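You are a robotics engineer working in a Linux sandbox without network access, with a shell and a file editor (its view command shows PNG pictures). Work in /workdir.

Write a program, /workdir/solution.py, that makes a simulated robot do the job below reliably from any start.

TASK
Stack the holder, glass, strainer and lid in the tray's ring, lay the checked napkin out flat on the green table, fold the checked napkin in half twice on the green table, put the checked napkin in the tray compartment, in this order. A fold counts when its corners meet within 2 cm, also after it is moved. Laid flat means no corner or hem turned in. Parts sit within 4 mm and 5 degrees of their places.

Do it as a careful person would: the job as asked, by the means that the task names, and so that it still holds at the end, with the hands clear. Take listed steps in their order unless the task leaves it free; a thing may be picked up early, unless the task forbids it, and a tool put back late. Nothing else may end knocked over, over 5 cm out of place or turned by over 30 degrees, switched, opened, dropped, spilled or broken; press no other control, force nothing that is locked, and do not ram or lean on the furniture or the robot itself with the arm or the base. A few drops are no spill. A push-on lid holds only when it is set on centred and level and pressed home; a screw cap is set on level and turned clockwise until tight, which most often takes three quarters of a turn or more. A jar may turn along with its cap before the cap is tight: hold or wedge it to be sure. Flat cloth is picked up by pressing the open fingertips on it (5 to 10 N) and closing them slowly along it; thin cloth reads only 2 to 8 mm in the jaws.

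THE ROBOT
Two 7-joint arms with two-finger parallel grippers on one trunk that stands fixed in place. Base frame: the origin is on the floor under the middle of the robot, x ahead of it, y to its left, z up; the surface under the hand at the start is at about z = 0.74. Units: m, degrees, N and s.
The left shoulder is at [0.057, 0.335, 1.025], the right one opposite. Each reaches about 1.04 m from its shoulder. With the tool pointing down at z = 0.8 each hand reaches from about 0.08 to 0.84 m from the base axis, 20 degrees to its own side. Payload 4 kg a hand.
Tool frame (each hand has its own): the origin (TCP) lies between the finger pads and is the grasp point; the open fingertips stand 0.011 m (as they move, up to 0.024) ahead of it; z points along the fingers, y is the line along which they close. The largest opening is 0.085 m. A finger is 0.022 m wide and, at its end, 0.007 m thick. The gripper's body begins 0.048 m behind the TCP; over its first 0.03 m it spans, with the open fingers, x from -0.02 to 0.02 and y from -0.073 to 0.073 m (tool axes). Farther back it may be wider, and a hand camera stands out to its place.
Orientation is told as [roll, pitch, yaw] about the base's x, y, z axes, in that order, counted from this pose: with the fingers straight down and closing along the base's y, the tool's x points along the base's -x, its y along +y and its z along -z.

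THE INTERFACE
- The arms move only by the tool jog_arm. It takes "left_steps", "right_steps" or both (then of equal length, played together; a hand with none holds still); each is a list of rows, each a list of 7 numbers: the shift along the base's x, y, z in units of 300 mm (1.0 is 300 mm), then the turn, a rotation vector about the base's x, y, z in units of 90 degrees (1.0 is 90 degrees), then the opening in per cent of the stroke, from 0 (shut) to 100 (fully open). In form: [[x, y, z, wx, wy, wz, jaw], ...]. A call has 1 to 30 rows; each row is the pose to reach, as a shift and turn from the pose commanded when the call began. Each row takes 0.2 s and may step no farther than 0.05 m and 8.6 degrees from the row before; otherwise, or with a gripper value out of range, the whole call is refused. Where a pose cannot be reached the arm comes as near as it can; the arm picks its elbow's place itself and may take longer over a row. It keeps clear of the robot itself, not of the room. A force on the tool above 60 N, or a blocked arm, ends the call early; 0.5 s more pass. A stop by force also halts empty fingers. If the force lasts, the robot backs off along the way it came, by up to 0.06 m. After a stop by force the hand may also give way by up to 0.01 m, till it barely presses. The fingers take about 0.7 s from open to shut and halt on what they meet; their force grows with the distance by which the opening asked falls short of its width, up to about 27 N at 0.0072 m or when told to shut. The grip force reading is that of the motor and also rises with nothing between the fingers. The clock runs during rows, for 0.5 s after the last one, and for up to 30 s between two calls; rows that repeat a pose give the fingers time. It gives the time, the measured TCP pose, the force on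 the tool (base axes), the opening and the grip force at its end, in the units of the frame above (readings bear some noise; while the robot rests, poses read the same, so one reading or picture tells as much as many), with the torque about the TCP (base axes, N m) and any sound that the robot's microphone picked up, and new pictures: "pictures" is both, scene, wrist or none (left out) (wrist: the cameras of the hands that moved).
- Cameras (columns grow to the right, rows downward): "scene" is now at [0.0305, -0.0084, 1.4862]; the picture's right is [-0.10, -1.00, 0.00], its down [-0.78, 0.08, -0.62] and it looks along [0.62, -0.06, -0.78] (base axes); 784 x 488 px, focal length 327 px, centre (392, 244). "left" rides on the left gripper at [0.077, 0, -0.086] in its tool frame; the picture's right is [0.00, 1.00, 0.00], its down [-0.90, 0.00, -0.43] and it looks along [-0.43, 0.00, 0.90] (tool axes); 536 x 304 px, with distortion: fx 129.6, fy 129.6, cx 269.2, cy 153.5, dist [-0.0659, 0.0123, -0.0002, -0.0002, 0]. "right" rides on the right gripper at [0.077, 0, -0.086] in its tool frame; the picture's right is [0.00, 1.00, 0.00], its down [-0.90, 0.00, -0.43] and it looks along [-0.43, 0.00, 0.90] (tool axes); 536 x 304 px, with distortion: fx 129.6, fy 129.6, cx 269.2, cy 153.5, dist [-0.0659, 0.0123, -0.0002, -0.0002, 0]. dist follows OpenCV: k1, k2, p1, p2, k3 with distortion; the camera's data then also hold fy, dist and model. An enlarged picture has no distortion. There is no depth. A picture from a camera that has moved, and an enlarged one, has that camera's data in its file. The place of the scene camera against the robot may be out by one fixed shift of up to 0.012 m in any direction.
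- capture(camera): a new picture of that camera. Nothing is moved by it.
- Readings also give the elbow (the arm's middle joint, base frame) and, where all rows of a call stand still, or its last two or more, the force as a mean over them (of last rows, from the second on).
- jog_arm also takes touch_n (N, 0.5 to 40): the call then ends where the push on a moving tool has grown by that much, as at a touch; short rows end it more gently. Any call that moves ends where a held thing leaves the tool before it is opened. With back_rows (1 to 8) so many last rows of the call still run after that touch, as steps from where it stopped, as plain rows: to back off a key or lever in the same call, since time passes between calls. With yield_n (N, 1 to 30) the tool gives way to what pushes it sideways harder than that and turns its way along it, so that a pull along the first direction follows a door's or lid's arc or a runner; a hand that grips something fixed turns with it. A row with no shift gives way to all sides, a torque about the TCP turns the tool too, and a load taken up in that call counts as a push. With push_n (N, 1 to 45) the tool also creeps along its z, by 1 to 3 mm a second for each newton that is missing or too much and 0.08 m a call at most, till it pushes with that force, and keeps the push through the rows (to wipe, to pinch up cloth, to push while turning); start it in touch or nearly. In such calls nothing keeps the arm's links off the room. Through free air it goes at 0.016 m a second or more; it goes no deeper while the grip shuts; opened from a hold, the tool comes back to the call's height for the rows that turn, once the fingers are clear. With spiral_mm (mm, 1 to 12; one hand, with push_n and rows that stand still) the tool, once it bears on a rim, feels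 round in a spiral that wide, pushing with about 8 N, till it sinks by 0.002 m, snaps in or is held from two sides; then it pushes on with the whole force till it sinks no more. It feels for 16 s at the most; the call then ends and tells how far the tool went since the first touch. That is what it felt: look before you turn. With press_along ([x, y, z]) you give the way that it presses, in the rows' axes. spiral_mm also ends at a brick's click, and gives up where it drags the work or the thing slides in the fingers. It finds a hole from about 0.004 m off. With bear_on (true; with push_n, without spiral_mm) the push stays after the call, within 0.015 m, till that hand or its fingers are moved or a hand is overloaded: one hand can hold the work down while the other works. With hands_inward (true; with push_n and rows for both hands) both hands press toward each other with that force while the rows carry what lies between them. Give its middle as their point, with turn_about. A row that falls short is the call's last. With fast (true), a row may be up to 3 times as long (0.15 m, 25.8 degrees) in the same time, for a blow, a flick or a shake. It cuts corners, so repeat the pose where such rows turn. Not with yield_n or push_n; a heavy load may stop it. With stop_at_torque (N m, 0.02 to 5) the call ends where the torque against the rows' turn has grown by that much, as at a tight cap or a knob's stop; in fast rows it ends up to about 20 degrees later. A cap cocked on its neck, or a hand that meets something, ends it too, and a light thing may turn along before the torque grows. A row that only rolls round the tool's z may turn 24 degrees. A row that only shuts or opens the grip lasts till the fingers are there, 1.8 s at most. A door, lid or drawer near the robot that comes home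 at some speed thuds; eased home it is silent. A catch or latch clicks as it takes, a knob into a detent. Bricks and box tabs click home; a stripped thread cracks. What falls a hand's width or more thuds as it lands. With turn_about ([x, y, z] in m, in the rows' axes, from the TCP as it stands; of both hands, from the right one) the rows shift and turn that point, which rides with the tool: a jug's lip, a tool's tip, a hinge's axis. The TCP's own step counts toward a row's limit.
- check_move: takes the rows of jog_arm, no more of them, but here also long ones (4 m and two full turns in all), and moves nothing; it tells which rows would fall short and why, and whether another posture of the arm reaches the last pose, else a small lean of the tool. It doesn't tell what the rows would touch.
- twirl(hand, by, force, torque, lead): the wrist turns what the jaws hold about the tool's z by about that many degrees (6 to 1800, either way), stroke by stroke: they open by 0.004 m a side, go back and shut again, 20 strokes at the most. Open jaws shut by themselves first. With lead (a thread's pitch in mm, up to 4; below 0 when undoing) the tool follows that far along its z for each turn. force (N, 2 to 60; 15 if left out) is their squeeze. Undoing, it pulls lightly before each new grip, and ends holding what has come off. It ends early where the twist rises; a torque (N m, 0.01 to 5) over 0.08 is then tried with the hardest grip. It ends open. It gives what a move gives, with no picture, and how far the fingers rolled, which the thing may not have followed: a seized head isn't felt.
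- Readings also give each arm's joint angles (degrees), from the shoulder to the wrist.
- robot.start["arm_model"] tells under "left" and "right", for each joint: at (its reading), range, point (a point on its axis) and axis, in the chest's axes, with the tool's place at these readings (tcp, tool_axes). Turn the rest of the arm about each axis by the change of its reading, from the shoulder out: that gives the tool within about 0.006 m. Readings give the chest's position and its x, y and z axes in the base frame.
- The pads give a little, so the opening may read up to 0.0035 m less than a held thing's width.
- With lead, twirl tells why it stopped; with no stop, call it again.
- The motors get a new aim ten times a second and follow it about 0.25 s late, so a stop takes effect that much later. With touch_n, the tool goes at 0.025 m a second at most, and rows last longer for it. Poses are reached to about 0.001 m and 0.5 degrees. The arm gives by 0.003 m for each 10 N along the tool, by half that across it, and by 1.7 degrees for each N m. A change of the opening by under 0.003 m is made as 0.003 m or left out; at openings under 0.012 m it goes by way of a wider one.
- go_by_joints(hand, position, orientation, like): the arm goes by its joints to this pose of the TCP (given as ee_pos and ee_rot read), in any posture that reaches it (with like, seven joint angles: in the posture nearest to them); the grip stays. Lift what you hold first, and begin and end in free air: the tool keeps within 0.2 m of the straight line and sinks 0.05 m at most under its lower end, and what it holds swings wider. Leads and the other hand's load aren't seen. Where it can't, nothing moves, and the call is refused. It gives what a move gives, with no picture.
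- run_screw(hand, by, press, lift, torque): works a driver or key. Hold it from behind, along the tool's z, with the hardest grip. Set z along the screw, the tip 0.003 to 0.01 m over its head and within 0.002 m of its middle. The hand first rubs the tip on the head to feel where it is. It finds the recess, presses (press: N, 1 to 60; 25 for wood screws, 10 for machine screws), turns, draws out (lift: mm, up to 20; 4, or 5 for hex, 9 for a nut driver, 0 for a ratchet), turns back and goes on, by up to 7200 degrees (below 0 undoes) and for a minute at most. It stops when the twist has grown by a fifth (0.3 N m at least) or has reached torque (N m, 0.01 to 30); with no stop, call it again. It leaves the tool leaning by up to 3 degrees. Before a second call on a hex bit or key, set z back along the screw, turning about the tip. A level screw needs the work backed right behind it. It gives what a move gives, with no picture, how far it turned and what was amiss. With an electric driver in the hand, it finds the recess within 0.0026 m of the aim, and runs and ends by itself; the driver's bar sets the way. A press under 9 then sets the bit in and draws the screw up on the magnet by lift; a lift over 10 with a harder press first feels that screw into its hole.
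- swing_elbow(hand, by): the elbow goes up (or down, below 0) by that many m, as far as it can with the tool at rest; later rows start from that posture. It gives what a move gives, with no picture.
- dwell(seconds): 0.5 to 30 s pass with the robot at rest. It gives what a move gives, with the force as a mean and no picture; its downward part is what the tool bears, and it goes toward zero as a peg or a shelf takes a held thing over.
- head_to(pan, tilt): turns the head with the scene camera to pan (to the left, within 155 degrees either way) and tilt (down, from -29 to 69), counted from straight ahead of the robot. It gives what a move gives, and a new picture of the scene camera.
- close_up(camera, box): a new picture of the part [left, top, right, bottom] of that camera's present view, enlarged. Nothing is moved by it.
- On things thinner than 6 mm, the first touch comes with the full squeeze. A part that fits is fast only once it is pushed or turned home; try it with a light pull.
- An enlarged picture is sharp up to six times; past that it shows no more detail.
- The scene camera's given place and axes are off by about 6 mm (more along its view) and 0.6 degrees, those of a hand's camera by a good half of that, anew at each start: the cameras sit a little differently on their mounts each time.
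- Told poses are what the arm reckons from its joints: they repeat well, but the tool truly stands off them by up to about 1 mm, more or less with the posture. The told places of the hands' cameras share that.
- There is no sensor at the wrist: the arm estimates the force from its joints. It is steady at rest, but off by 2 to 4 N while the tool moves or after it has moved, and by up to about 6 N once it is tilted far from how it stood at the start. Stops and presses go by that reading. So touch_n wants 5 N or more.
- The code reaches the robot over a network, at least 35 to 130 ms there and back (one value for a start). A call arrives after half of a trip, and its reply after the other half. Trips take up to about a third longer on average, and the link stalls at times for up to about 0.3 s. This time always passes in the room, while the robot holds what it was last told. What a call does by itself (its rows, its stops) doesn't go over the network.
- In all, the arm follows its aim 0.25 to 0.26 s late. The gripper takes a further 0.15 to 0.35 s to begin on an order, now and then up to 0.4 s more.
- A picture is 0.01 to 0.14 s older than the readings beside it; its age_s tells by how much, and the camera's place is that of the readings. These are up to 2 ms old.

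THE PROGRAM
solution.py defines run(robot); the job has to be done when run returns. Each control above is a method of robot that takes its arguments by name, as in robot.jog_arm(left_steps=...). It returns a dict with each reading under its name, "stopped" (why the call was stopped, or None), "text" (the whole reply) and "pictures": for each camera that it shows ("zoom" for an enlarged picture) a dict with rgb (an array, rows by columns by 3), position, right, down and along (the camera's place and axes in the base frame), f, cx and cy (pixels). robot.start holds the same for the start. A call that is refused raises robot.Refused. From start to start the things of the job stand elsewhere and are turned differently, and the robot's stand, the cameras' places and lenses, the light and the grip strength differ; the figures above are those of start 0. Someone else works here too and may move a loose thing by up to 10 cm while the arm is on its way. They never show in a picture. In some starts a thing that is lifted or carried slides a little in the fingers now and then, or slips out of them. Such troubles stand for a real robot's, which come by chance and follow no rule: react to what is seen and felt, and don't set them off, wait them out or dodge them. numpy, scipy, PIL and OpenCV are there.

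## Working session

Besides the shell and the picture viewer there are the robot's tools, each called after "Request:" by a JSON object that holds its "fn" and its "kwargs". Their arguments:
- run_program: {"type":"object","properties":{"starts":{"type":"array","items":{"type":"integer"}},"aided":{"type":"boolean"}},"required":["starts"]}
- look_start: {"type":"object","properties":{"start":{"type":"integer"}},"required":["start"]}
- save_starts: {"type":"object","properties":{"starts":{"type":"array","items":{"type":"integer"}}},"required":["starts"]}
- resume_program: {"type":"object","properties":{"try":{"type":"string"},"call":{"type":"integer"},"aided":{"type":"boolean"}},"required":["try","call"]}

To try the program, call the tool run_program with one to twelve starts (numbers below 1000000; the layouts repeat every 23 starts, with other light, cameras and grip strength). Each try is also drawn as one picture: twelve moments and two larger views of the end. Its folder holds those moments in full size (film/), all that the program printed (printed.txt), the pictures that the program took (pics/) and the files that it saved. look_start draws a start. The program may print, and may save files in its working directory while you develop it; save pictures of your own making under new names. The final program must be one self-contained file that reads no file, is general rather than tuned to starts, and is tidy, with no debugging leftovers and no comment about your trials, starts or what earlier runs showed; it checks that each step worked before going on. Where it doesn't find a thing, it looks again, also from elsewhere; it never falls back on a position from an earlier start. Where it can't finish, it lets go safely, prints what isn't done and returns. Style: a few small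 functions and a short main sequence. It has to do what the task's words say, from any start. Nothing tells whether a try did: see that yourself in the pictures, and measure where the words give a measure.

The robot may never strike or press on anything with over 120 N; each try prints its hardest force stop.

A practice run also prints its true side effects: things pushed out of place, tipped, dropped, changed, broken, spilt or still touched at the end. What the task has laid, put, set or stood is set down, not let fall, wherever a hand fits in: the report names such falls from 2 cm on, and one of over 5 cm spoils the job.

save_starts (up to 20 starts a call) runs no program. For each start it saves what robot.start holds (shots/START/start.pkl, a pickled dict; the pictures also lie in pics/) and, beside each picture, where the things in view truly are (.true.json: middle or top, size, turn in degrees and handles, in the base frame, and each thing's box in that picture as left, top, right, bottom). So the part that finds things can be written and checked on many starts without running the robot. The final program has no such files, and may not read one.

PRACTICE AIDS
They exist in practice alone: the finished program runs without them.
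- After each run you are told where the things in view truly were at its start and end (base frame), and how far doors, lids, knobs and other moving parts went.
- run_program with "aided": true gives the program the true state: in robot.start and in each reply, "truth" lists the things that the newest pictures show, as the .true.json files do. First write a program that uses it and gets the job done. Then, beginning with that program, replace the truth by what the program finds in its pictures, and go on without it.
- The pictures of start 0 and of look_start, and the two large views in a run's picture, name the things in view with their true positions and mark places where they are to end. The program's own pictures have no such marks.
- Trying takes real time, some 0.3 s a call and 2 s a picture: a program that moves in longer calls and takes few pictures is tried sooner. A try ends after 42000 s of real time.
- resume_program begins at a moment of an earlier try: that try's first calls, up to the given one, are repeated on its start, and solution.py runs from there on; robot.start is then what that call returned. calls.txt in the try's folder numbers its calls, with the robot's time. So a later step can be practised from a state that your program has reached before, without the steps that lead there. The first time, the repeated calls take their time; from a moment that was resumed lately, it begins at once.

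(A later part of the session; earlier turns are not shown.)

```bash
cd /workdir/src; cat parts.py; cat stack.py
```

```text
# ---------------------------------------------------------------- seeing the round parts

BOARD = TABLE + 0.012
FLOOR = TABLE + 0.006
RIM, BELT, WALL, TINT = range(4)


class Shape:
    """A round part. Circles are (radius, height over its foot) in mm.

    Rims show all round from above, belts on the camera's side and inner circles on the far side.
    The wall runs straight between two circles.
    Along the circle cue it shows its colour: a range of (redness, blueness, brightness).
    """

    def __init__(self, name, hull, rims, cue, colour, belts=(), inner=(), wall=None, **facts):
        self.name, self.hull, self.cue, self.colour = name, np.array(hull) / 1000, cue[1] / 1000, np.float32(colour)
        self.radius, self.height = self.hull.max(0)
        self.__dict__.update(facts)
        marks = [(r, h, a, RIM) for r, h in rims for a in range(0, 360, 10)]
        marks += [(r, h, a, RIM) for r, h in inner for a in range(100, 261, 10)]
        marks += [(r, h, a, BELT) for r, h in belts for a in range(-70, 71, 10)]
        marks += [(r, h, a, WALL) for r, h in (np.linspace(*wall, 7) if wall else ()) for a in (-88, 88)]
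        marks += [(*cue, a, TINT) for a in range(0, 360, 20)]
        r, h, a, self.kind = np.array(marks, float).T
        cos, sin, wall = np.cos(np.radians(a)), np.sin(np.radians(a)), self.kind == WALL
        self.marks = np.float32([r * cos / 1000, r * sin / 1000, h / 1000, np.ones_like(r)]).T
        self.tangents = np.float32([-sin * ~wall, cos * ~wall, wall, 0 * r]).T

    def lowest(self, axes):
        """Height of the lowest point over the middle of the foot, for these axes."""
        slant = np.sqrt(np.maximum(0, 1 - axes[..., 2:] ** 2))
        return (self.hull[:, 1] * axes[..., 2:] - self.hull[:, 0] * slant).min(-1)

    def tint(self, view):
        """How well each pixel has this part's colour, from 0 to 1."""
        values = np.dstack([redness(view.image), blueness(view.image), np.log(view.image[..., 1])])
        return np.clip(np.minimum(values - self.colour[:, 0], self.colour[:, 1] - values).min(2) / 0.06 + 0.5, 0, 1)


RING = Shape("ring", [(38, 0), (38, 6)], [(33.5, 6), (38, 6)], (36, 6), [(0.35, 0.8), (-0.6, -0.1), (-9, 9)])
HOLDER = Shape("holder", [(33, 0), (32, 48.5)], [(32.2, 47.8), (29.4, 47)], (14, 42), [(0.17, 0.45), (-0.17, 0.1), (-0.9, 0.15)],
               belts=[(33, 0.7), (33.3, 4.3), (32, 10.6)], inner=[(29.2, 13.5), (26.7, 13.5)], wall=[(31.5, 13), (31.5, 44)],
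               width=0.065, grip=0.035, depth=0.013, seat=0.0)
GLASS = Shape("glass", [(25, 0), (30.8, 85)], [(30.8, 84), (30.5, 78), (29.8, 64.2), (29.5, 58.7)], (29.6, 61.5),
              [(0.7, 9), (-0.25, 0.3), (-9, 9)], wall=[(26, 10), (30, 76)],
              width=0.062, grip=0.080, depth=0.014, seat=0.0125)
STRAINER = Shape("strainer", [(19, 0), (32.5, 52), (29.3, 62)], [(29, 61.7), (25.8, 61.8)], (10, 30), [(0.05, 0.34), (-1.0, -0.3), (-9, 9)],
                 belts=[(32.2, 51.4), (29, 52.8), (19.7, 0.5)], inner=[(23.9, 52), (25.8, 53.2), (20.7, 23.5)],
                 width=0.065, grip=0.051, depth=0.009, seat=0.047)
LID = Shape("lid", [(23, 0), (29.3, 9), (7.8, 28)], [(29.3, 9), (7.8, 26.7)], (20, 12), [(-9, 0.15), (0.38, 9), (-9, 9)],
            belts=[(7.3, 14)], width=0.016, grip=0.024, depth=0.006, seat=0.1025)
PARTS = (HOLDER, GLASS, STRAINER, LID)
HANDLE = np.array([(34, 46), (42, 53), (49, 55), (56, 46), (55, 38), (46, 20), (34, 19)]) / 1000


class Sighting:
    """A part where it was seen."""

    def __init__(self, shape, foot, axis, score=1.0, handle=None):
        self.shape, self.foot, self.axis, self.score, self.handle = shape, foot, axis, score, handle
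        self.top = foot + axis * shape.height
        self.middle = foot + axis * shape.height / 2

    def handle_gap(self, points):
        if self.handle is None:
            return 1.0
        return norm(points[:, None] - handle_points(self.foot, self.axis, self.handle)[::2]).min() - 0.003

    def gap(self, points):
        """Distance from the nearest of these points to the part."""
        along = (points - self.middle) @ self.axis
        aside = norm(points - self.middle - along[:, None] * self.axis) - self.shape.radius
        return min(np.maximum(np.abs(along) - self.shape.height / 2, aside).min(), self.handle_gap(points))


def edge_field(view, near):
    """Which way the edges run at each pixel, as a doubled angle."""
    scale = view.scale(near)
    image = cv2.GaussianBlur(np.log(view.image), (0, 0), max(0.3, 0.0003 * scale))
    gx, gy = (cv2.Sobel(image, -1, *d) * np.float32(scale / 8000) for d in ((1, 0), (0, 1)))
    xx, yy, xy = (gx * gx).sum(2), (gy * gy).sum(2), (gx * gy).sum(2)
    return np.dstack([yy - xx, -2 * xy]) / ((xx + yy + 0.004) ** 0.8)[..., None]


def along_edges(found, tx, ty):
    return (found[..., 0] * (tx * tx - ty * ty) + found[..., 1] * 2 * tx * ty) / (tx * tx + ty * ty + 1e-9)


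def agreement(shape, view, field, feet, axes):
    """How well the shape's edges and colour match the picture, for many poses at once."""
    foot, axis = np.float32((feet - view.position) @ view.axes), np.float32(axes @ view.axes)
    aside = (foot * axis).sum(1, keepdims=True) * axis - foot
    frame = np.stack([unit(aside), np.cross(axis, unit(aside)), axis, foot], 1).astype(np.float32)
    p, t = shape.marks @ frame, shape.tangents @ frame
    flat = p[..., :2] / p[..., 2:]
    found = np.nan_to_num(view.sample(view.middle + view.f * flat, field))
    match = along_edges(found, t[..., 0] - flat[..., 0] * t[..., 2], t[..., 1] - flat[..., 1] * t[..., 2])
    hidden = (norm(aside) < shape.radius + 0.015)[:, None] & (shape.kind != RIM)
    edges = np.where(hidden, 0.4 * match[:, shape.kind == RIM].mean(1, keepdims=True), match)
    return 0.8 * edges[:, shape.kind != TINT].mean(1) + 0.2 * found[:, shape.kind == TINT, 2].mean(1)


def refine(shape, views, feet, axes, cost, shift=np.eye(3), swivel=np.eye(3)):
    """Searches on from the given poses for the best match less cost. Rows of shift and swivel scale its steps."""
    random = np.random.default_rng(0)
    middle, near = shape.height * 0.75, feet.mean(0)
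    sharp = [np.dstack([edge_field(view, near), shape.tint(view)]) for view in views]
    for blur, keep, rounds in ((0.002, 400, 3), (0.001, 100, 5), (0.0005, 20, 6)):
        fields = [cv2.GaussianBlur(field, (0, 0), blur * view.scale(near)) for view, field in zip(views, sharp)]
        for k in range(rounds):
            score = np.concatenate([np.mean([agreement(shape, view, field, feet[i:i + 2000], axes[i:i + 2000])
                                             for view, field in zip(views, fields)], 0) for i in range(0, len(feet), 2000)])
            best = np.argsort(cost(feet, axes) - score)[:keep]
            part = Sighting(shape, feet[best[0]], axes[best[0]], score[best[0]])
            parents = np.resize(best, 2000)
            stride = blur * 0.7 ** k * (np.arange(2000) >= len(best))[:, None]
            centres = feet[parents] + middle * axes[parents] + stride * random.normal(size=(2000, len(shift))) @ shift
            spin = stride / shape.radius * random.normal(size=(2000, len(swivel))) @ swivel
            axes = unit(axes[parents] + np.cross(spin, axes[parents]))
            feet = centres - middle * axes
    if shape is HOLDER:
        part.handle = handle_way(views, part.foot, part.axis)
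    return part


def handle_points(foot, axis, way):
    line = np.vstack([np.linspace(a, b, 4, endpoint=False) for a, b in zip(HANDLE, HANDLE[1:])])
    return foot + line @ np.array([way, axis])


def handle_way(views, foot, axis):
    """The direction in which the holder's handle stands off."""
    ways = np.array([align(UP, axis) @ towards(a) for a in range(0, 360, 3)])
    points = np.array([handle_points(foot, axis, way) for way in ways])
    score = 0
    for view in views:
        pixels, normals = view.across(points, unit(np.gradient(points, axis=1)))
        field = cv2.GaussianBlur(edge_field(view, foot), (0, 0), 0.002 * view.scale(foot))
        score = score + along_edges(np.nan_to_num(view.sample(pixels, field)), normals[..., 1], -normals[..., 0]).mean(1)
    return ways[score.argmax()]


def scattered(part, shift, swivel, count=6000):
    """Poses about that of part. Rows of shift (m) and swivel (rad) give the scatter."""
    random = np.random.default_rng(1)
    axes = unit(part.axis + np.cross(random.normal(size=(count, len(swivel))) @ swivel, part.axis))
    return part.foot + part.shape.height * 0.75 * (part.axis - axes) + random.normal(size=(count, 3)) @ shift, axes


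def measure(part, views, shift, swivel):
    """Where a part is that is expected at a pose, give or take the rows of shift (m) and swivel (rad)."""
    def cost(feet, axes):
        moved = feet - part.foot + part.shape.height * 0.75 * (axes - part.axis)
        return 0.005 * (norm(moved @ np.linalg.pinv(shift)) ** 2 + norm(np.cross(part.axis, axes) @ np.linalg.pinv(swivel)) ** 2)

    steps = [rows / np.maximum(norm(rows)[:, None], full) for rows, full in ((shift, 0.002), (swivel, 0.05))]
    return refine(part.shape, views, *scattered(part, shift, swivel), cost, *steps)


def colour_spots(shape, view, region, count):
    """The pixels about which most of the part's colour shows, among those over the region (a grid of points)."""
    pixels = view.project(region + UP * shape.cue)
    amount = cv2.GaussianBlur(shape.tint(view), (0, 0), 0.8 * shape.radius * view.scale(region.mean((0, 1))))
    amount = np.nan_to_num(view.sample(pixels, amount))
    peaks = (amount >= cv2.dilate(amount, np.ones((7, 7)))) & (amount > 0.01)
    return pixels[peaks][np.argsort(-amount[peaks])[:count]]


def resting_poses(shape, view, pixel, reach=0.018):
    """Poses in which the part stands, leans or lies with its colour near this pixel."""
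    axes = np.array([turn(towards(way), tilt) @ UP for tilt in (0, 8, 16, 24, 32, 87)
                     for way in np.linspace(0, 360, max(1, int(48 * np.sin(np.radians(tilt)))), endpoint=False)])
    heights, axes = np.append(TABLE - shape.lowest(axes), [FLOOR, BOARD]), np.vstack([axes, UP, UP])
    feet = view.onto(pixel, (heights + shape.cue * axes[:, 2])[:, None]) - shape.cue * axes
    shifts = plan_grid(0.003, 0, (-reach, -reach), (reach, reach)).reshape(-1, 3)
    shifts = shifts[norm(shifts) <= reach]
    return (feet[:, None] + shifts).reshape(-1, 3), np.repeat(axes, len(shifts), 0)


def spot(shape, views, around, half, last=None, others=()):
    """The best match for a part at rest within half (m) of around, or where it was last; clear of the others."""
    region = plan_grid(0.005, TABLE, around[:2] - half, around[:2] + half)
    poses = [resting_poses(shape, view, pixel) for view in views for pixel in colour_spots(shape, view, region, 2 if last else 3)]
    poses += [scattered(last, 0.004 * np.eye(3), 0.15 * np.eye(3))] if last else []
    if not poses:
        return Sighting(shape, around, UP, 0.0)
    others = [other for other in others if not last or norm(level(other.middle - last.middle)) > 0.04]
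    highest = max(BOARD, last.foot[2] + shape.lowest(last.axis)) if last else BOARD

    def cost(feet, axes):
        low, middles = feet[:, 2] + shape.lowest(axes), feet + axes * shape.height / 2
        crowded = sum(norm(level(middles - other.middle)) < 0.04 for other in others)
        return 10 * np.maximum(0, np.maximum(TABLE - low, low - highest) - 0.001) + 0.3 * np.minimum(norm(level(axes)), 0.07) + crowded

    return refine(shape, views, *map(np.vstack, zip(*poses)), cost)


# ---------------------------------------------------------------- stacking

CRUISE = 0.90
RING_PLACE = np.array([0.11, 0, 0.006])
LIKELY, SURE = 0.2, 0.26


def hand_points(position, axes, width):
    """Points on the outside of the gripper and its camera."""
    tip, half = fingertips(width), width / 2
    slices = [(0.011, half + 0.007, tip), (0.011, half + 0.012, tip - 0.018), (0.012, half + 0.024, tip - 0.036),
              (0.02, half + 0.031, -0.048), (0.02, 0.073, -0.078), (0.04, 0.06, -0.11), (0.045, 0.045, -0.16)]
    points = [(i * x, j * y, z) for x, y, z in slices for i in (-1, 0, 1) for j in (-1, 1)]
    points += [(i * 0.011, j * half, tip) for i in (-1, 1) for j in (-1, 1)]
    points += [(i * 0.02, j, -0.048) for i in (-1, 0, 1) for j in (-0.02, 0, 0.02)]
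    points += [(i * x, j, z) for i in (-1, 1) for x, z in ((0.06, -0.07), (0.095, -0.085)) for j in (-0.022, 0.022)]
    return position + np.array(points) @ axes.T


def clearance(position, axes, width, things):
    points = hand_points(position, axes, width)
    return min([thing.gap(points) for thing in things] + [points[:, 2].min() - TABLE + 0.005])


def opening(shape):
    return min(STROKE, shape.width + 0.024)


def grip_at(part, axes):
    """Where the TCP has to be to hold the part."""
    return part.foot + part.axis * part.shape.grip - axes[:, 2] * (fingertips(part.shape.width) - part.shape.depth)


def carried(part, foot, spin):
    """The turn that stands the part upright and then spins it, and the part standing on foot after that."""
    rotation = turn(UP, spin) @ align(part.axis, UP)
    return rotation, Sighting(part.shape, foot, UP, handle=None if part.handle is None else rotation @ part.handle)


def plan_placing(part, axes, seat, things, tray):
    """The least awkward spin with which the hand can stand the part on seat, and its cost."""
    best = np.inf, None
    for spin in np.arange(0, 360, 10) + bearing("left", seat) - 180 - yaw_of(align(part.axis, UP) @ axes):
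        rotation, placed = carried(part, seat, spin)
        position, there = grip_at(placed, rotation @ axes), rotation @ axes
        cost = 0.3 * abs(twist("left", position, there))
        if placed.handle is not None:
            outward = placed.handle @ towards(tray[2])
            cost += 200 * max(0, outward - 0.8, -0.4 - outward)
        if cost < best[0] and reachable("left", position + 0.06 * UP, there):
            cost += 6000 * max(0, 0.008 - clearance(position, there, part.shape.width + 0.012, things))
            best = min(best, (cost, spin), key=lambda option: option[0])
    return best


def plan_grip(part, seat, others, stack, tray, now):
    """Tool axes with which the part can be both taken and placed."""
    options = []
    for pitch in (15, 20, 25, 30, 40, 50, 55, -15, -30, -45, -55):
        for yaw in np.arange(0, 360, 10) + yaw_of(align(part.axis, UP) @ now):
            axes = align(UP, part.axis) @ tool(yaw, pitch)
            position, lean = grip_at(part, axes), angle(axes[:, 2], -UP)
            if lean < 50 and reachable("left", position, axes) and reachable("left", above(position, axes), axes):
                change = np.degrees(Rotation.from_matrix(axes @ now.T).magnitude())
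                cost = abs(pitch) + 0.5 * max(0, lean - 20) + 0.05 * abs(twist("left", position, axes)) + 0.15 * change
                options.append((cost, position, axes))
    best = np.inf, None
    for cost, position, axes in sorted(options, key=lambda option: option[0]):
        if cost > best[0]:
            break
        path = [position - back * axes[:, 2] for back in (0, 0.025, 0.05)]
        room = min(clearance(p, axes, opening(part.shape), others) for p in path)
        room = min([room] + [part.handle_gap(hand_points(p, axes, part.shape.width)) + 0.004 for p in path])
        cost += 6000 * max(0, 0.014 - room) + (np.inf if room < 0.002 else 0)
        if cost < best[0]:
            best = min(best, (cost + plan_placing(part, axes, seat, stack, tray)[0], axes), key=lambda option: option[0])
    if best[1] is None:
        raise Trouble(f"there is no way to take hold of the {part.shape.name}")
    return best[1]


def above(position, axes):
    """The point at cruising height from which the fingers come in along their own line."""
    return position - axes[:, 2] * max(0.05, (CRUISE - position[2]) / -axes[2, 2])


def near_line(point, a, b, distance=0.11):
    point, a, b = level(point), level(a), level(b)
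    t = np.clip((point - a) @ (b - a) / ((b - a) @ (b - a) + 1e-9), 0, 1)
    return norm(a + t * (b - a) - point) < distance


class Stacker:
    """Builds the stack with the left hand."""

    def __init__(self, arms, eyes, tray):
        self.arms, self.eyes, self.tray = arms, eyes, tray
        self.stack, self.loose = [], {}

    def seat(self, shape):
        return level(self.stack[-1].top) + UP * (FLOOR + shape.seat)

    def rise(self):
        position, axes = self.arms.pose("left")
        height = max([CRUISE] + [part.top[2] + 0.05 for part in self.stack])
        if position[2] < height - 0.003:
            back = position - 0.03 * axes[:, 2]
            self.arms.go({"left": [(back,), (level(back) + UP * max(height, back[2]),)]})

    def find_ring(self):
        """Looks closely at either end of the tray for the ring, which is the bottom of the stack."""
        for end in (0, 180, 0):
            tray = self.tray + [0, 0, end]
            place = on_tray(tray, RING_PLACE)
            axes = tool(bearing("left", place) - 180, 15)
            self.rise()
            self.arms.travel({"left": (place - 0.09 * axes[:, 2], axes)})
            views = [self.eyes.look("left", place, 0.075)]
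            ring = measure(Sighting(RING, place, UP), views, np.diag([0.003, 0.003, 0.0001]), 0.002 * np.eye(3)[:2])
            if ring.score > 0.45:
                self.eyes.shift_scene(level(ring.foot - place))
                self.tray, self.stack = tray + level(ring.foot - place), [ring]
                return
        raise Trouble("the tray's ring is not to be seen")

    def others(self, shape):
        return [part for other, part in self.loose.items() if other is not shape] + self.stack

    def look_around(self, around, half):
        """Notes the loose parts that show near this point and are not known yet."""
        views = self.eyes.both(around, half)
        for shape in PARTS[len(self.stack) - 1:][::-1]:
            if shape not in self.loose:
                part = spot(shape, views, around, 1.7 * half, None, self.others(shape))
                if part.score > (LIKELY if shape is GLASS else SURE):
                    self.loose[shape] = part

    def find(self, shape):
        """Looks beside the tray, then farther round and over it, until the part is seen."""
        for offset in [(0.02, 0.23), (0, 0.4), (0.18, 0.23), (-0.12, 0.23), (0.02, 0), (0, -0.23)]:
            if shape in self.loose:
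                break
            around = np.array([self.tray[0] + offset[0], self.tray[1] + offset[1], TABLE + 0.04])
            self.rise()
            self.arms.travel({"left": aloft("left", around + 0.03 * towards(-270), tool(-270), 0.96)})
            self.look_around(around, 0.17)
        if shape not in self.loose:
            raise Trouble(f"the {shape.name} is not to be seen")
        return self.loose[shape]

    def approach(self, shape):
        """Brings the open fingers right over the part, looking until it is where it was thought to be."""
        checked = False
        for _ in range(12):
            part = self.find(shape)
            here, now = self.arms.pose("left")
            axes = plan_grip(part, self.seat(shape), self.others(shape), self.stack, self.tray, now)
            position = grip_at(part, axes)
            ready = position - axes[:, 2] * (shape.height - shape.grip + shape.depth + 0.022)
            change = np.degrees(Rotation.from_matrix(axes @ now.T).magnitude())
            if checked and norm(here - ready) < 0.008 and change < 6:
                return part, ready, position, axes
            if norm(np.cross(here - ready, axes[:, 2])) > 0.03 or change > 25:
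                self.rise()
                ready = above(position, axes)
            self.arms.travel({"left": (ready, axes)}, jaw=100 * opening(shape) / STROKE)
            self.loose[shape] = spot(shape, self.eyes.both(part.middle), part.middle, 0.06, part, self.stack)
            checked = self.loose[shape].score > SURE
            if not checked:
                self.loose.clear()
        raise Trouble(f"the {shape.name} does not stay where it is seen")

    def holds(self, shape):
        return abs(self.arms.width("left") - shape.width + 0.0007) < 0.003

    def pick(self, shape):
        """Takes the part; gives it as it was seen, or None after a miss."""
        part, ready, position, axes = self.approach(shape)
        self.arms.move("left", ready, axes)
        if not self.arms.move("left", position, axes, touch_n=8):
            self.arms.move("left", jaw=0)
            if self.holds(shape):
                return part
        self.release(shape)
        return None

    def place(self, part):
        """Carries the held part to the stack and stands it on its seat; if that fails, back to where it was."""
        arms, shape, seat = self.arms, part.shape, self.seat(part.shape)
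        position, axes = arms.pose("left")
        over = level(seat) + UP * (self.stack[-1].top[2] + 0.018)
        tops = [other.top[2] + 0.02 for other in self.others(shape) if near_line(other.middle, part.foot, over)]
        height = max([over[2], part.foot[2] + 0.035, *tops])
        spin = plan_placing(part, axes, seat, self.stack, self.tray)[1]
        if spin is None:
            return
        rotation, placed = carried(part, over, spin)
        lifted = position + UP * (height - part.foot[2] - shape.lowest(part.axis))
        goal = over + rotation @ (position - part.foot)
        arms.move("left", lifted)
        arms.travel({"left": (goal + UP * (height - over[2]), rotation @ axes)})
        if height > over[2] + 0.004:
            arms.move("left", goal, rotation @ axes)
        if not any(self.line_up(placed) and self.lower(placed) for _ in range(3)):
            arms.move("left", goal + UP * (height - over[2]))
            arms.travel({"left": (lifted, axes)})
            arms.move("left", position - 0.01 * UP, step=0.004, touch_n=6)

    def line_up(self, placed):
        """Looks how the part sits in the fingers and brings it upright to where it should be; tells if that worked."""
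        shape, over = placed.shape, placed.foot
        for doubt in (1, 1, 2, 1):
            if self.arms.width("left") < shape.width - 0.012:
                raise Slipped(f"the {shape.name} has slipped out")
            position, axes = self.arms.pose("left")
            shift = doubt * np.array([0.006 * axes[:, 0], 0.0015 * axes[:, 1], 0.006 * axes[:, 2]])
            swivel = doubt * np.array([0.03 * axes[:, 0], 0.17 * axes[:, 1]])
            part = measure(placed, self.eyes.both(placed.middle), shift, swivel)
            if part.score > 0.23:
                rotation = align(part.axis, UP) if angle(part.axis, UP) > 2 else np.eye(3)
                pivot = part.foot + part.axis * shape.height * 0.75
                self.arms.move("left", over + UP * shape.height * 0.75 + rotation @ (position - pivot), rotation @ axes)
                if norm(level(part.foot - over)) < 0.003 and angle(part.axis, UP) < 3:
                    return True
        return False

    def lower(self, part):
        """Lowers the part until it touches, feeling for the ring if need be; tells whether it got home."""
        position = self.arms.pose("left")[0]
        home = position + UP * (FLOOR + part.shape.seat - part.foot[2])
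        self.arms.move("left", position - 0.008 * UP)
        self.arms.move("left", home - 0.008 * UP, step=0.003, touch_n=6)
        if part.shape is HOLDER and 0.004 < self.arms.pose("left")[0][2] - home[2] < 0.012:
            self.arms.go({"left": [()] * 3}, push_n=8, press_along=[0, 0, -1], spiral_mm=3)
        if self.arms.pose("left")[0][2] - home[2] < 0.0045:
            return True
        self.arms.move("left", position)
        return False

    def release(self, shape):
        self.arms.move("left", jaw=100 * min(STROKE, shape.width + 0.018) / STROKE)
        position, axes = self.arms.pose("left")
        self.arms.move("left", position - axes[:, 2] * (shape.height - shape.grip + shape.depth + 0.045))

    def seated(self, shape):
        """Looks for the part that was let go, and counts it to the stack if it sits right."""
        meant = Sighting(shape, self.seat(shape), UP)
        self.loose.pop(shape, None)
        below = level(self.arms.pose("left")[0]) + UP * (TABLE + 0.04)
        if norm(level(below - meant.foot)) < 0.1:
            part = measure(meant, self.eyes.both(meant.middle), 0.003 * np.eye(3), 0.07 * np.eye(3)[:2])
            aside, high = norm(level(part.top - meant.top)), abs(part.middle[2] - meant.middle[2])
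            if part.score > 0.33 and aside < 0.003 and high < 0.003 and angle(part.axis, UP) < 6.5:
                self.stack.append(Sighting(shape, part.top - UP * shape.height, UP, part.score, part.handle))
                return True
            if part.score > 0.33:
                self.loose[shape] = part
                return False
        self.rise()
        self.look_around(below, 0.14)
        return False

    def add(self, shape):
        for _ in range(6):
            try:
                part = self.pick(shape)
                if part is None:
                    continue
                self.place(part)
            except Slipped:
                pass
            self.release(shape)
            if self.seated(shape):
                return
        raise Trouble(f"the {shape.name} is not on the stack")

    def build(self):
        self.find_ring()
        for shape in PARTS:
            self.add(shape)
        self.rise()
```

```bash
cd /workdir/src; cat dbg.py x2.py x3.py x4.py lg.py pp.sh; ls /workdir/runs
```

```text
import pickle, time
def truth(r): return {t['name']:t for t in r.get('truth',[])}
def show(a,h,tag=''):
    l=a.state; print(f"{tag} t={l['time_s']} {h} p={l[h+'_ee_pos']} r={l[h+'_ee_rot']} F={l[h+'_force']} w={l[h+'_gripper_width']} g={l[h+'_gripper_force']} {l['stopped'] or ''}")
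    for x in l['text'].split('\n'):
        if 'reach' in x or 'sound' in x or 'left the' in x: print('   !',x[:200])
def pack(pic):
    d={k:v for k,v in pic.items() if k!='rgb'}; d['png']=cv2.imencode('.png',pic['rgb'])[1]; return d
np.set_printoptions(precision=4,suppress=True,linewidth=170)
NAMES={'holder':'glass holder','glass':'tea glass','strainer':'tea strainer','lid':'strainer lid'}
LOG={'pics':[],'notes':[]}; TRUTH={}
def spy(robot):
    orig=robot.close_up
    class R:
        def __getattr__(s,k): return getattr(robot,k)
        def close_up(s,**kw):
            r=orig(**kw); d=pack(r['pictures']['zoom']); d.update(cam=kw['camera'],box=kw['box'],truth=truth(r)); LOG['pics'].append(d); TRUTH.update(truth(r)); return r
    TRUTH.update(truth(robot.start)); LOG['truth0']=dict(TRUTH); LOG['start']={k:pack(v) for k,v in robot.start['pictures'].items()}
    return R()
def note(tag,part,st,ref=None):
    t=TRUTH.get(NAMES[part.shape.name]); a=st.arms
    LOG['notes'].append(dict(tag=tag,name=part.shape.name,n=len(LOG['pics']),foot=part.foot,axis=part.axis,truth=t,pose=a.pose('left'),ref=ref)); LOG['fix']=st.eyes.fix; LOG['green']=st.eyes.green; LOG['tray']=st.tray
    print(f"{a.state['time_s']} {tag} {part.shape.name} mid {part.middle} tilt {angle(part.axis,UP):.1f} score {part.score:.2f}",'' if part.handle is None else 'handle %.0f'%heading(part.handle),'' if ref is None else f'off {(part.foot-ref)*1000}','| true',t and (t['centre'],t['tilt'],t['yaw']))
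def dump(): pickle.dump(LOG,open('log.pkl','wb'))
def seen(tag,n,f):
    t=TRUTH.get('checked napkin'); c=np.array(t['own_corners']); LOG['fix']=f.eyes.fix; LOG['green']=f.eyes.green
    LOG['notes'].append(dict(tag=tag,name='napkin',n=len(LOG['pics']),corners=n.corners,truth=t))
    e=[(q-c[norm(c-q).argmin()])[:2]*1000 for q in n.corners]
    print(f"{f.arms.state['time_s']} {tag} true {c.tolist()} sides {np.round(norm(c-np.roll(c,-1,0))*1000)} diag {np.round(norm(c[:2]-c[2:])*1000)} top {t['top_z']} open {t['lies_open']}\n      seen sides {np.round(n.sides*1000)} area {n.area/SIDE**2:.3f} err {np.round(e).astype(int).tolist()} checks {[round(float(np.ptp(n.ruler(k)[1])),2) for k in range(4)]} sharp {[round(float(n.sharpness(k))*1000,1) for k in range(4)]}")
def peek(f,tag):
    v=f.eyes.look('scene',f.middle+[0,0.05,0.04],0.25); t=TRUTH.get('checked napkin'); c=np.array(t['own_corners'])
    LOG['notes'].append(dict(tag=tag,name='napkin',n=len(LOG['pics']),corners=None,truth=t))
    print(f"{f.arms.state['time_s']} {tag} true {c.tolist()} sides {np.round(norm(c-np.roll(c,-1,0))*1000)} diag {np.round(norm(c[:2]-c[2:])*1000)} top {t['top_z']} open {t['lies_open']}")
    return c
def resume(robot,run):
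    import glob
    o=pickle.load(open(glob.glob(f'/workdir/runs/{run}*/log.pkl')[0],'rb')); robot=spy(robot)
    st=dict(robot.dwell(seconds=0.5)); st['pictures']={c:robot.capture(camera=c)['pictures'][c] for c in ('scene','left')}
    robot.start=st; arms=Arms(robot); eyes=Eyes(robot,arms); eyes.fix=o['fix']; eyes.green=o['green']
    LOG.update(fix=o['fix'],green=o['green']); LOG['tray']=tray=o.get('tray',np.array([0.63,0.0448,0.1852]))
    return robot,arms,eyes,tray
def watch(arms,tray):
    st=Sighting(Shape('s',132,[(34,0),(34,132)],[(1,1)]),on_tray(tray,np.array([0.11,0,0.006])),UP); rows=arms.rows; arms.near=1
    def spied(paths,step,swing):
        r=rows(paths,step,swing)
        for h in r:
            g=min(st.gap(hand_points(p,a,j/100*STROKE)) for p,a,j in r[h])
            if g<0.04: print(f'   NEAR stack {h} {g:.3f} t={arms.state["time_s"]}')
        return r
    arms.rows=spied
def wrist(f,h):
    f.eyes.robot.close_up(camera=h,box=[200,130,340,230]); LOG['notes'].append(dict(tag='w'+h,name='wrist',n=len(LOG['pics'])))
def run(robot):
    t0=time.time(); robot=spy(robot); arms=Arms(robot); eyes=Eyes(robot,arms)
    try:
        tray=survey(arms,eyes)
        st=Stacker(arms,eyes,tray); st.find_ring()
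        for sh in PARTS: st.add(sh)
        st.rise()
    except Trouble as e: print('TROUBLE',e)
    finally: dump(); print('real',time.time()-t0)
def run(robot):
    t0=time.time(); robot=spy(robot); arms=Arms(robot); eyes=Eyes(robot,arms)
    try:
        tray,ring=survey(arms,eyes); LOG['tray']=tray; watch(arms,tray)
        f=Folder(arms,eyes,tray)
        n=f.spread(); n=f.first_fold(n); n=f.second_fold(n); f.put_away(n)
    except Trouble as e: print('TROUBLE',e)
    finally: dump(); print('real',time.time()-t0)
def run(robot):
    t0=time.time(); robot,arms,eyes,tray=resume(robot,'026'); watch(arms,tray)
    try:
        f=Folder(arms,eyes,tray); n=f.look('fold2')
        f.put_away(n)
    except Trouble as e: print('TROUBLE',e)
    finally: dump(); print('real',time.time()-t0)
exec(open('t5.py').read().split("if __name__")[0])
def loadlog(f):
    o=pickle.load(open(f,'rb')); o['views']=[View(unpack(p),o['green'].get(p['cam'],o['green']['left']),o['fix'].get(p['cam'],np.zeros(6))) for p in o['pics']]; return o
SH={s.name:s for s in PARTS}
#!/bin/sh
sed -E 's/stopped in row ([0-9]+) \((left|right) hand\): the force on the tool changed.*/touch/; s/ r=\[/ r[/; s/  +/ /g' /workdir/runs/$1*/printed.txt | cut -c1-${2:-190}
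002_start1
004_start0
005_start3
006_start3
006_start5
007_start3
008_start3
009_start3
010_start3
011_start3
012_start3
013_start3
014_start3
015_start3
016_start3
017_start3
018_start3
019_start3
020_start3
021_start3
022_start3
023_start3
024_start23
024_start39
025_start26
026_start25
027_start25
028_start25
029_start25
030_start46
030_start47
031_start48
031_start62
031_start69
032_start0
032_start1
032_start10
032_start11
032_start2
032_start3
032_start4
032_start5
032_start6
032_start7
032_start8
032_start9
```

```bash
cd /workdir/src; ./pp.sh 030_start46 260; ls /workdir/runs/030_start46 /workdir/runs/030_start46/pics | head -80; cat t5.py; cat /workdir/runs/030_start46/calls.txt | cut -c1-120 | head -130
```

```text
tray [ 0.5801 -0.005 0.0045] {'scene': array([-0.0028, -0.0008, 0.0009, 0.0015, 0.0001, 0.0023]), 'left': array([ 0.0031, -0.0022, -0.0066, 0.0024, -0. , -0.0012])} ring [ 0.6901 -0.005 0.746 ] [ 0.6895 -0.0045 0.746 ] 0.6641233
 NEAR stack left 0.009 t=16.9
22.9 start true [[0.587, -0.175, 0.741], [0.435, -0.311, 0.741], [0.694, -0.449, 0.741], [0.83, -0.337, 0.741]] sides [204. 293. 176. 292.] diag [294. 396.] top 0.779 open 0.57
 seen sides [201. 311. 181. 290.] area 0.560 err [[-1, -3], [1, 0], [11, -19], [-1, 1]] checks [6.84, 10.82, 5.89, 10.33] sharp [8.6, 10.6, 7.1, 8.8]
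dragged t=32.6 left p=[0.422, -0.1861, 0.7668] r[-5.3, 19.6, 63.5] F=[2.9, -1.6, 11.3] w=0.0 g=24.0 
dragged t=32.6 right p=[0.4215, -0.4525, 0.767] r[-0.2, -12.0, 64.9] F=[2.0, 4.0, 13.8] w=0.0 g=17.4 
36.9 out true [[0.403, -0.16, 0.741], [0.394, -0.478, 0.748], [0.697, -0.445, 0.741], [0.716, -0.167, 0.741]] sides [318. 305. 279. 313.] diag [409. 448.] top 0.757 open 0.95
 seen sides [319. 315. 294. 314.] area 0.958 err [[0, -1], [1, -2], [13, -17], [0, -2]] checks [10.71, 10.55, 10.04, 10.6] sharp [8.8, 9.1, 7.2, 10.3]
dragged t=44.9 left p=[0.6491, -0.2367, 0.7663] r[-9.6, 25.0, 85.5] F=[1.5, 2.1, 6.4] w=0.0 g=24.1 
dragged t=44.9 right p=[0.6444, -0.392, 0.7673] r[-0.5, -11.8, 89.0] F=[1.0, -1.6, 6.3] w=0.0 g=17.7 
50.2 in true [[0.403, -0.16, 0.741], [0.393, -0.478, 0.747], [0.699, -0.459, 0.741], [0.708, -0.175, 0.741]] sides [318. 307. 284. 305.] diag [421. 437.] top 0.76 open 0.92
 seen sides [320. 306. 283. 306.] area 0.931 err [[0, -1], [2, -3], [2, 0], [0, -1]] checks [10.75, 10.62, 9.41, 10.64] sharp [8.8, 9.4, 7.7, 10.1]
 NEAR stack left 0.037 t=53.4
 NEAR stack left 0.030 t=57.7
dragged t=58.8 left p=[0.7059, -0.1849, 0.767] r[-16.9, 18.0, 85.0] F=[-0.9, -1.3, 9.4] w=0.0 g=24.2 
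dragged t=58.8 right p=[0.7075, -0.4495, 0.767] r[0.0, -5.9, 88.3] F=[-3.4, 3.1, 6.8] w=0.0 g=18.1 
 NEAR stack left 0.029 t=58.8
63.5 out true [[0.412, -0.167, 0.741], [0.405, -0.479, 0.747], [0.721, -0.48, 0.741], [0.723, -0.162, 0.741]] sides [312. 316. 318. 311.] diag [440. 449.] top 0.747 open 0.98
 seen sides [314. 316. 319. 312.] area 0.987 err [[-1, 0], [1, -2], [1, -2], [1, -1]] checks [10.67, 10.65, 10.76, 10.61] sharp [8.9, 8.9, 10.0, 9.7]
halfway [0.0002 0. 0. ] [-0.0028 0. 0. ] -0.18272234951037247 -0.21317458867812974
pinched t=73.1 left p=[0.5694, -0.1836, 0.7666] r[0.0, 12.0, 88.9] F=[1.1, 0.0, 9.6] w=0.0023 g=6.0 
pinched t=73.1 right p=[0.5636, -0.4754, 0.7672] r[-0.3, -12.2, 89.1] F=[-2.1, 0.9, 12.0] w=0.0023 g=12.2 
73.1 pinched true [[0.43, -0.164, 0.741], [0.422, -0.483, 0.747], [0.706, -0.486, 0.741], [0.707, -0.166, 0.741]] sides [319. 284. 320. 277.] diag [424. 426.] top 0.756 open 0.9
 along [[-140.0, -141.0, 143.0, 137.0], [-140.0, -142.0, 142.0, 137.0]] aim [np.float64(2.0), np.float64(2.1)]
 SHORT [ 0.5686 -0.1812 0.9387]
swung t=75.3 left p=[0.5669, -0.1799, 0.9334] r[-1.9, 14.0, 88.5] F=[-0.8, 0.7, 2.7] w=0.0023 g=5.4 
 SHORT [ 0.5636 -0.4768 0.939 ]
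swung t=75.3 right p=[0.5622, -0.4757, 0.9324] r[0.1, -12.2, 89.0] F=[-0.9, -0.1, -0.6] w=0.002 g=10.8 
75.3 hang true [[0.575, -0.166, 0.768], [0.552, -0.48, 0.764], [0.554, -0.479, 0.764], [0.576, -0.167, 0.767]] sides [315. 2. 313. 2.] diag [314. 314.] top 0.922 open 0.08
 NEAR stack right 0.037 t=80.2
87.8 fold1 true [[0.393, -0.317, 0.742], [0.713, -0.319, 0.745], [0.712, -0.317, 0.741], [0.393, -0.318, 0.741]] sides [320. 5. 319. 1.] diag [319. 320.] top 0.756 open 0.51
 seen sides [152. 323. 147. 313.] area 0.501 err [[9, 152], [0, 0], [3, -1], [3, 143]] checks [5.24, 10.81, 5.21, 10.35] sharp [7.9, 9.2, 9.8, 6.5]
ends (array([ 0.5571, -0.1665, 0.741 ]), array([ 0.5527, -0.3259, 0.741 ])) [ 0.9996 -0.0275 0. ]
pinched t=96.3 left p=[0.5584, -0.1707, 0.7666] r[-0.2, 13.9, 88.6] F=[-0.1, -0.1, 9.0] w=0.0032 g=5.5 
pinched t=96.3 right p=[0.5558, -0.3177, 0.7674] r[0.1, -12.1, 88.6] F=[-1.3, -0.6, 9.0] w=0.0043 g=19.1 
96.3 pinched true [[0.412, -0.316, 0.741], [0.698, -0.319, 0.742], [0.697, -0.316, 0.741], [0.412, -0.318, 0.741]] sides [286. 3. 285. 2.] diag [285. 286.] top 0.767 open 0.46
 along [[-142.0, 144.0, 142.0, -142.0], [-144.0, 142.0, 141.0, -144.0]] aim [np.float64(1.5), np.float64(2.8)]
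 SHORT [ 0.5592 -0.1692 0.9388]
swung t=98.4 left p=[0.5577, -0.1682, 0.9327] r[0.3, 13.8, 88.7] F=[0.5, -1.1, 4.0] w=0.0032 g=5.7 
 SHORT [ 0.5551 -0.3191 0.939 ]
swung t=98.4 right p=[0.5523, -0.3184, 0.9334] r[0.6, -12.2, 88.0] F=[-1.5, -0.1, -0.2] w=0.004 g=17.9 
98.4 hang true [[0.54, -0.316, 0.766], [0.549, -0.318, 0.77], [0.552, -0.308, 0.764], [0.54, -0.318, 0.763]] sides [10. 12. 16. 4.] diag [15. 11.] top 0.927 open 0.05
108.8 fold2 true [[0.601, -0.318, 0.741], [0.61, -0.32, 0.748], [0.611, -0.312, 0.744], [0.608, -0.321, 0.741]] sides [12. 9. 10. 8.] diag [12. 7.] top 0.774 open 0.26
 seen sides [162. 153. 149. 145.] area 0.247 err [[-139, 152], [-140, -11], [6, -2], [-4, 138]] checks [5.75, 5.2, 5.46, 4.51] sharp [9.0, 9.5, 10.0, 5.7]
pinched t=118.5 left p=[0.483, -0.1842, 0.768] r[0.0, 15.9, 89.5] F=[-0.9, -0.4, 13.0] w=0.0065 g=8.4 
pinched t=118.5 right p=[0.4838, -0.3117, 0.7681] r[0.3, -9.9, 89.7] F=[-6.1, 0.7, 13.2] w=0.0072 g=17.5 
118.5 pinched true [[0.605, -0.322, 0.741], [0.62, -0.312, 0.745], [0.616, -0.315, 0.743], [0.613, -0.324, 0.741]] sides [18. 5. 10. 8.] diag [13. 14.] top 0.769 open 0.23
 SHORT [ 0.5633 -0.1841 0.9635]
swung t=121.5 left p=[0.5634, -0.1824, 0.9572] r[-0.3, 16.8, 89.9] F=[1.3, 0.3, 3.4] w=0.0043 g=3.5 
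 SHORT [ 0.5631 -0.312 0.9641]
swung t=121.5 right p=[0.562, -0.3129, 0.9572] r[-0.1, -10.3, 89.8] F=[0.1, -0.6, 0.0] w=0.0036 g=30.0 
121.5 hang true [[0.555, -0.322, 0.788], [0.565, -0.319, 0.792], [0.566, -0.31, 0.787], [0.556, -0.323, 0.785]] sides [11. 10. 17. 3.] diag [16. 12.] top 0.947 open 0.07
132.9 end true [[0.59, -0.084, 0.747], [0.596, -0.08, 0.752], [0.6, -0.073, 0.75], [0.597, -0.083, 0.747]] sides [ 9. 8. 11. 7.] diag [15. 6.] top 0.766 open 0.26
real 1287.4671804904938
/workdir/runs/030_start46:
calls.txt
film
film.png
log.pkl
pics
printed.txt
solution.py

/workdir/runs/030_start46/pics:
000_left.json
000_left.png
000_right.json
000_right.png
000_scene.json
000_scene.png
001_zoom.json
001_zoom.png
002_zoom.json
002_zoom.png
006_zoom.json
006_zoom.png
010_zoom.json
010_zoom.png
013_zoom.json
013_zoom.png
014_zoom.json
014_zoom.png
015_zoom.json
015_zoom.png
016_zoom.json
016_zoom.png
020_zoom.json
020_zoom.png
030_zoom.json
030_zoom.png
040_zoom.json
040_zoom.png
050_zoom.json
050_zoom.png
058_zoom.json
058_zoom.png
059_zoom.json
059_zoom.png
060_zoom.json
060_zoom.png
062_zoom.json
062_zoom.png
069_zoom.json
069_zoom.png
076_zoom.json
076_zoom.png
077_zoom.json
077_zoom.png
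078_zoom.json
078_zoom.png
080_zoom.json
080_zoom.png
087_zoom.json
087_zoom.png
094_zoom.json
094_zoom.png
095_zoom.json
095_zoom.png
096_zoom.json
096_zoom.png
099_zoom.json
099_zoom.png
106_zoom.json
106_zoom.png
exec(open('core.py').read()); exec(open('see.py').read()); exec(open('parts.py').read())
import sys,time; from dd import *
np.set_printoptions(precision=4,suppress=True,linewidth=150)
NAMES={'holder':'glass holder','glass':'tea glass','strainer':'tea strainer','lid':'strainer lid'}
def draw(v,sh,foot,ax,n=400,half=0.06):
    c=foot+ax*sh.height/2; u=v.project(c); s=half*v.f/norm(c-v.position); k=n/(2*s)
    M=np.array([[k,0,n/2-k*u[0]],[0,k,n/2-k*u[1]]]); im=(cv2.warpAffine(v.image,M,(n,n),flags=cv2.INTER_CUBIC)*[100,120,100]).clip(0,255).astype(np.uint8).copy()
    d=v.position-foot; e=unit(d-(d@ax)*ax); P=sh.marks@np.array([e,np.cross(ax,e),ax,foot])
    for u,kd in zip(v.project(P)*k+M[:,2],sh.kind): cv2.circle(im,tuple(map(int,u.round())),1,[(255,0,255),(0,255,255),(255,255,0),(0,0,255)][int(kd)],-1)
    return im
if __name__=='__main__':
  ims=[]
  for f in sys.argv[1:]:
    o,tray,W=calibrated(f,globals()); T=o['truth0']
    for sh in PARTS:
        n=NAMES[sh.name]; t=time.time(); vs=[W['s '+n],W['w0 '+n]]
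        F,A=resting_poses(sh,np.array(T[n]['centre'])+[0.004,-0.003,0],0.016,(0,10,20,30,40,88,95)); foot,ax,sc=refine(sh,vs,F,A)
        print(n,len(F),foot+ax*sh.height/2,T[n]['centre'],round(angle(ax,UP),1),T[n]['tilt'],round(float(sc),3),'low',round(float(foot[2]+sh.lowest(ax)),4),round(time.time()-t,1))
        ims+=[draw(v,sh,foot,ax) for v in vs]
  mont(ims,4,'/tmp/a.png',(400,400))
1 0.1 s close_up
2 0.5 s close_up
3 5.1 s jog_arm
4 6.0 s jog_arm
5 6.1 s close_up
6 10.7 s jog_arm
7 11.8 s jog_arm
8 11.9 s close_up
9 16.9 s jog_arm
10 16.9 s close_up
11 17.0 s close_up
12 17.4 s close_up
13 17.4 s close_up
14 19.4 s jog_arm
15 22.9 s jog_arm
16 22.9 s close_up
17 26.1 s jog_arm
18 27.2 s jog_arm
19 28.5 s jog_arm
20 29.7 s jog_arm
21 32.6 s jog_arm
22 34.8 s jog_arm
23 36.9 s jog_arm
24 37.0 s close_up
25 39.4 s jog_arm
26 41.4 s jog_arm
27 42.6 s jog_arm
28 43.7 s jog_arm
29 44.9 s jog_arm
30 47.1 s jog_arm
31 50.2 s jog_arm
32 50.3 s close_up
33 53.4 s jog_arm
34 55.4 s jog_arm
35 56.5 s jog_arm
36 57.7 s jog_arm
37 58.8 s jog_arm
38 60.9 s jog_arm
39 63.5 s jog_arm
40 63.5 s close_up
41 66.3 s jog_arm
42 68.4 s jog_arm
43 69.5 s jog_arm
44 71.7 s jog_arm
45 73.1 s jog_arm
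46 73.2 s close_up
47 73.2 s close_up
48 73.3 s close_up
49 75.3 s jog_arm
50 75.4 s close_up
51 80.2 s jog_arm
52 81.8 s jog_arm
53 83.8 s jog_arm
54 87.8 s jog_arm
55 87.8 s close_up
56 90.1 s jog_arm
57 91.6 s jog_arm
58 92.6 s jog_arm
59 94.8 s jog_arm
60 96.3 s jog_arm
61 96.3 s close_up
62 96.4 s close_up
63 96.5 s close_up
64 98.4 s jog_arm
65 98.4 s close_up
66 102.5 s jog_arm
67 104.8 s jog_arm
68 106.0 s jog_arm
69 108.8 s jog_arm
70 108.8 s close_up
71 111.5 s jog_arm
72 113.7 s jog_arm
73 114.8 s jog_arm
74 116.6 s jog_arm
75 118.5 s jog_arm
76 118.6 s close_up
77 118.7 s close_up
78 118.7 s close_up
79 121.5 s jog_arm
80 121.5 s close_up
81 124.3 s jog_arm
82 126.5 s jog_arm
83 128.2 s jog_arm
84 130.1 s jog_arm
85 132.9 s jog_arm
86 132.9 s close_up
```

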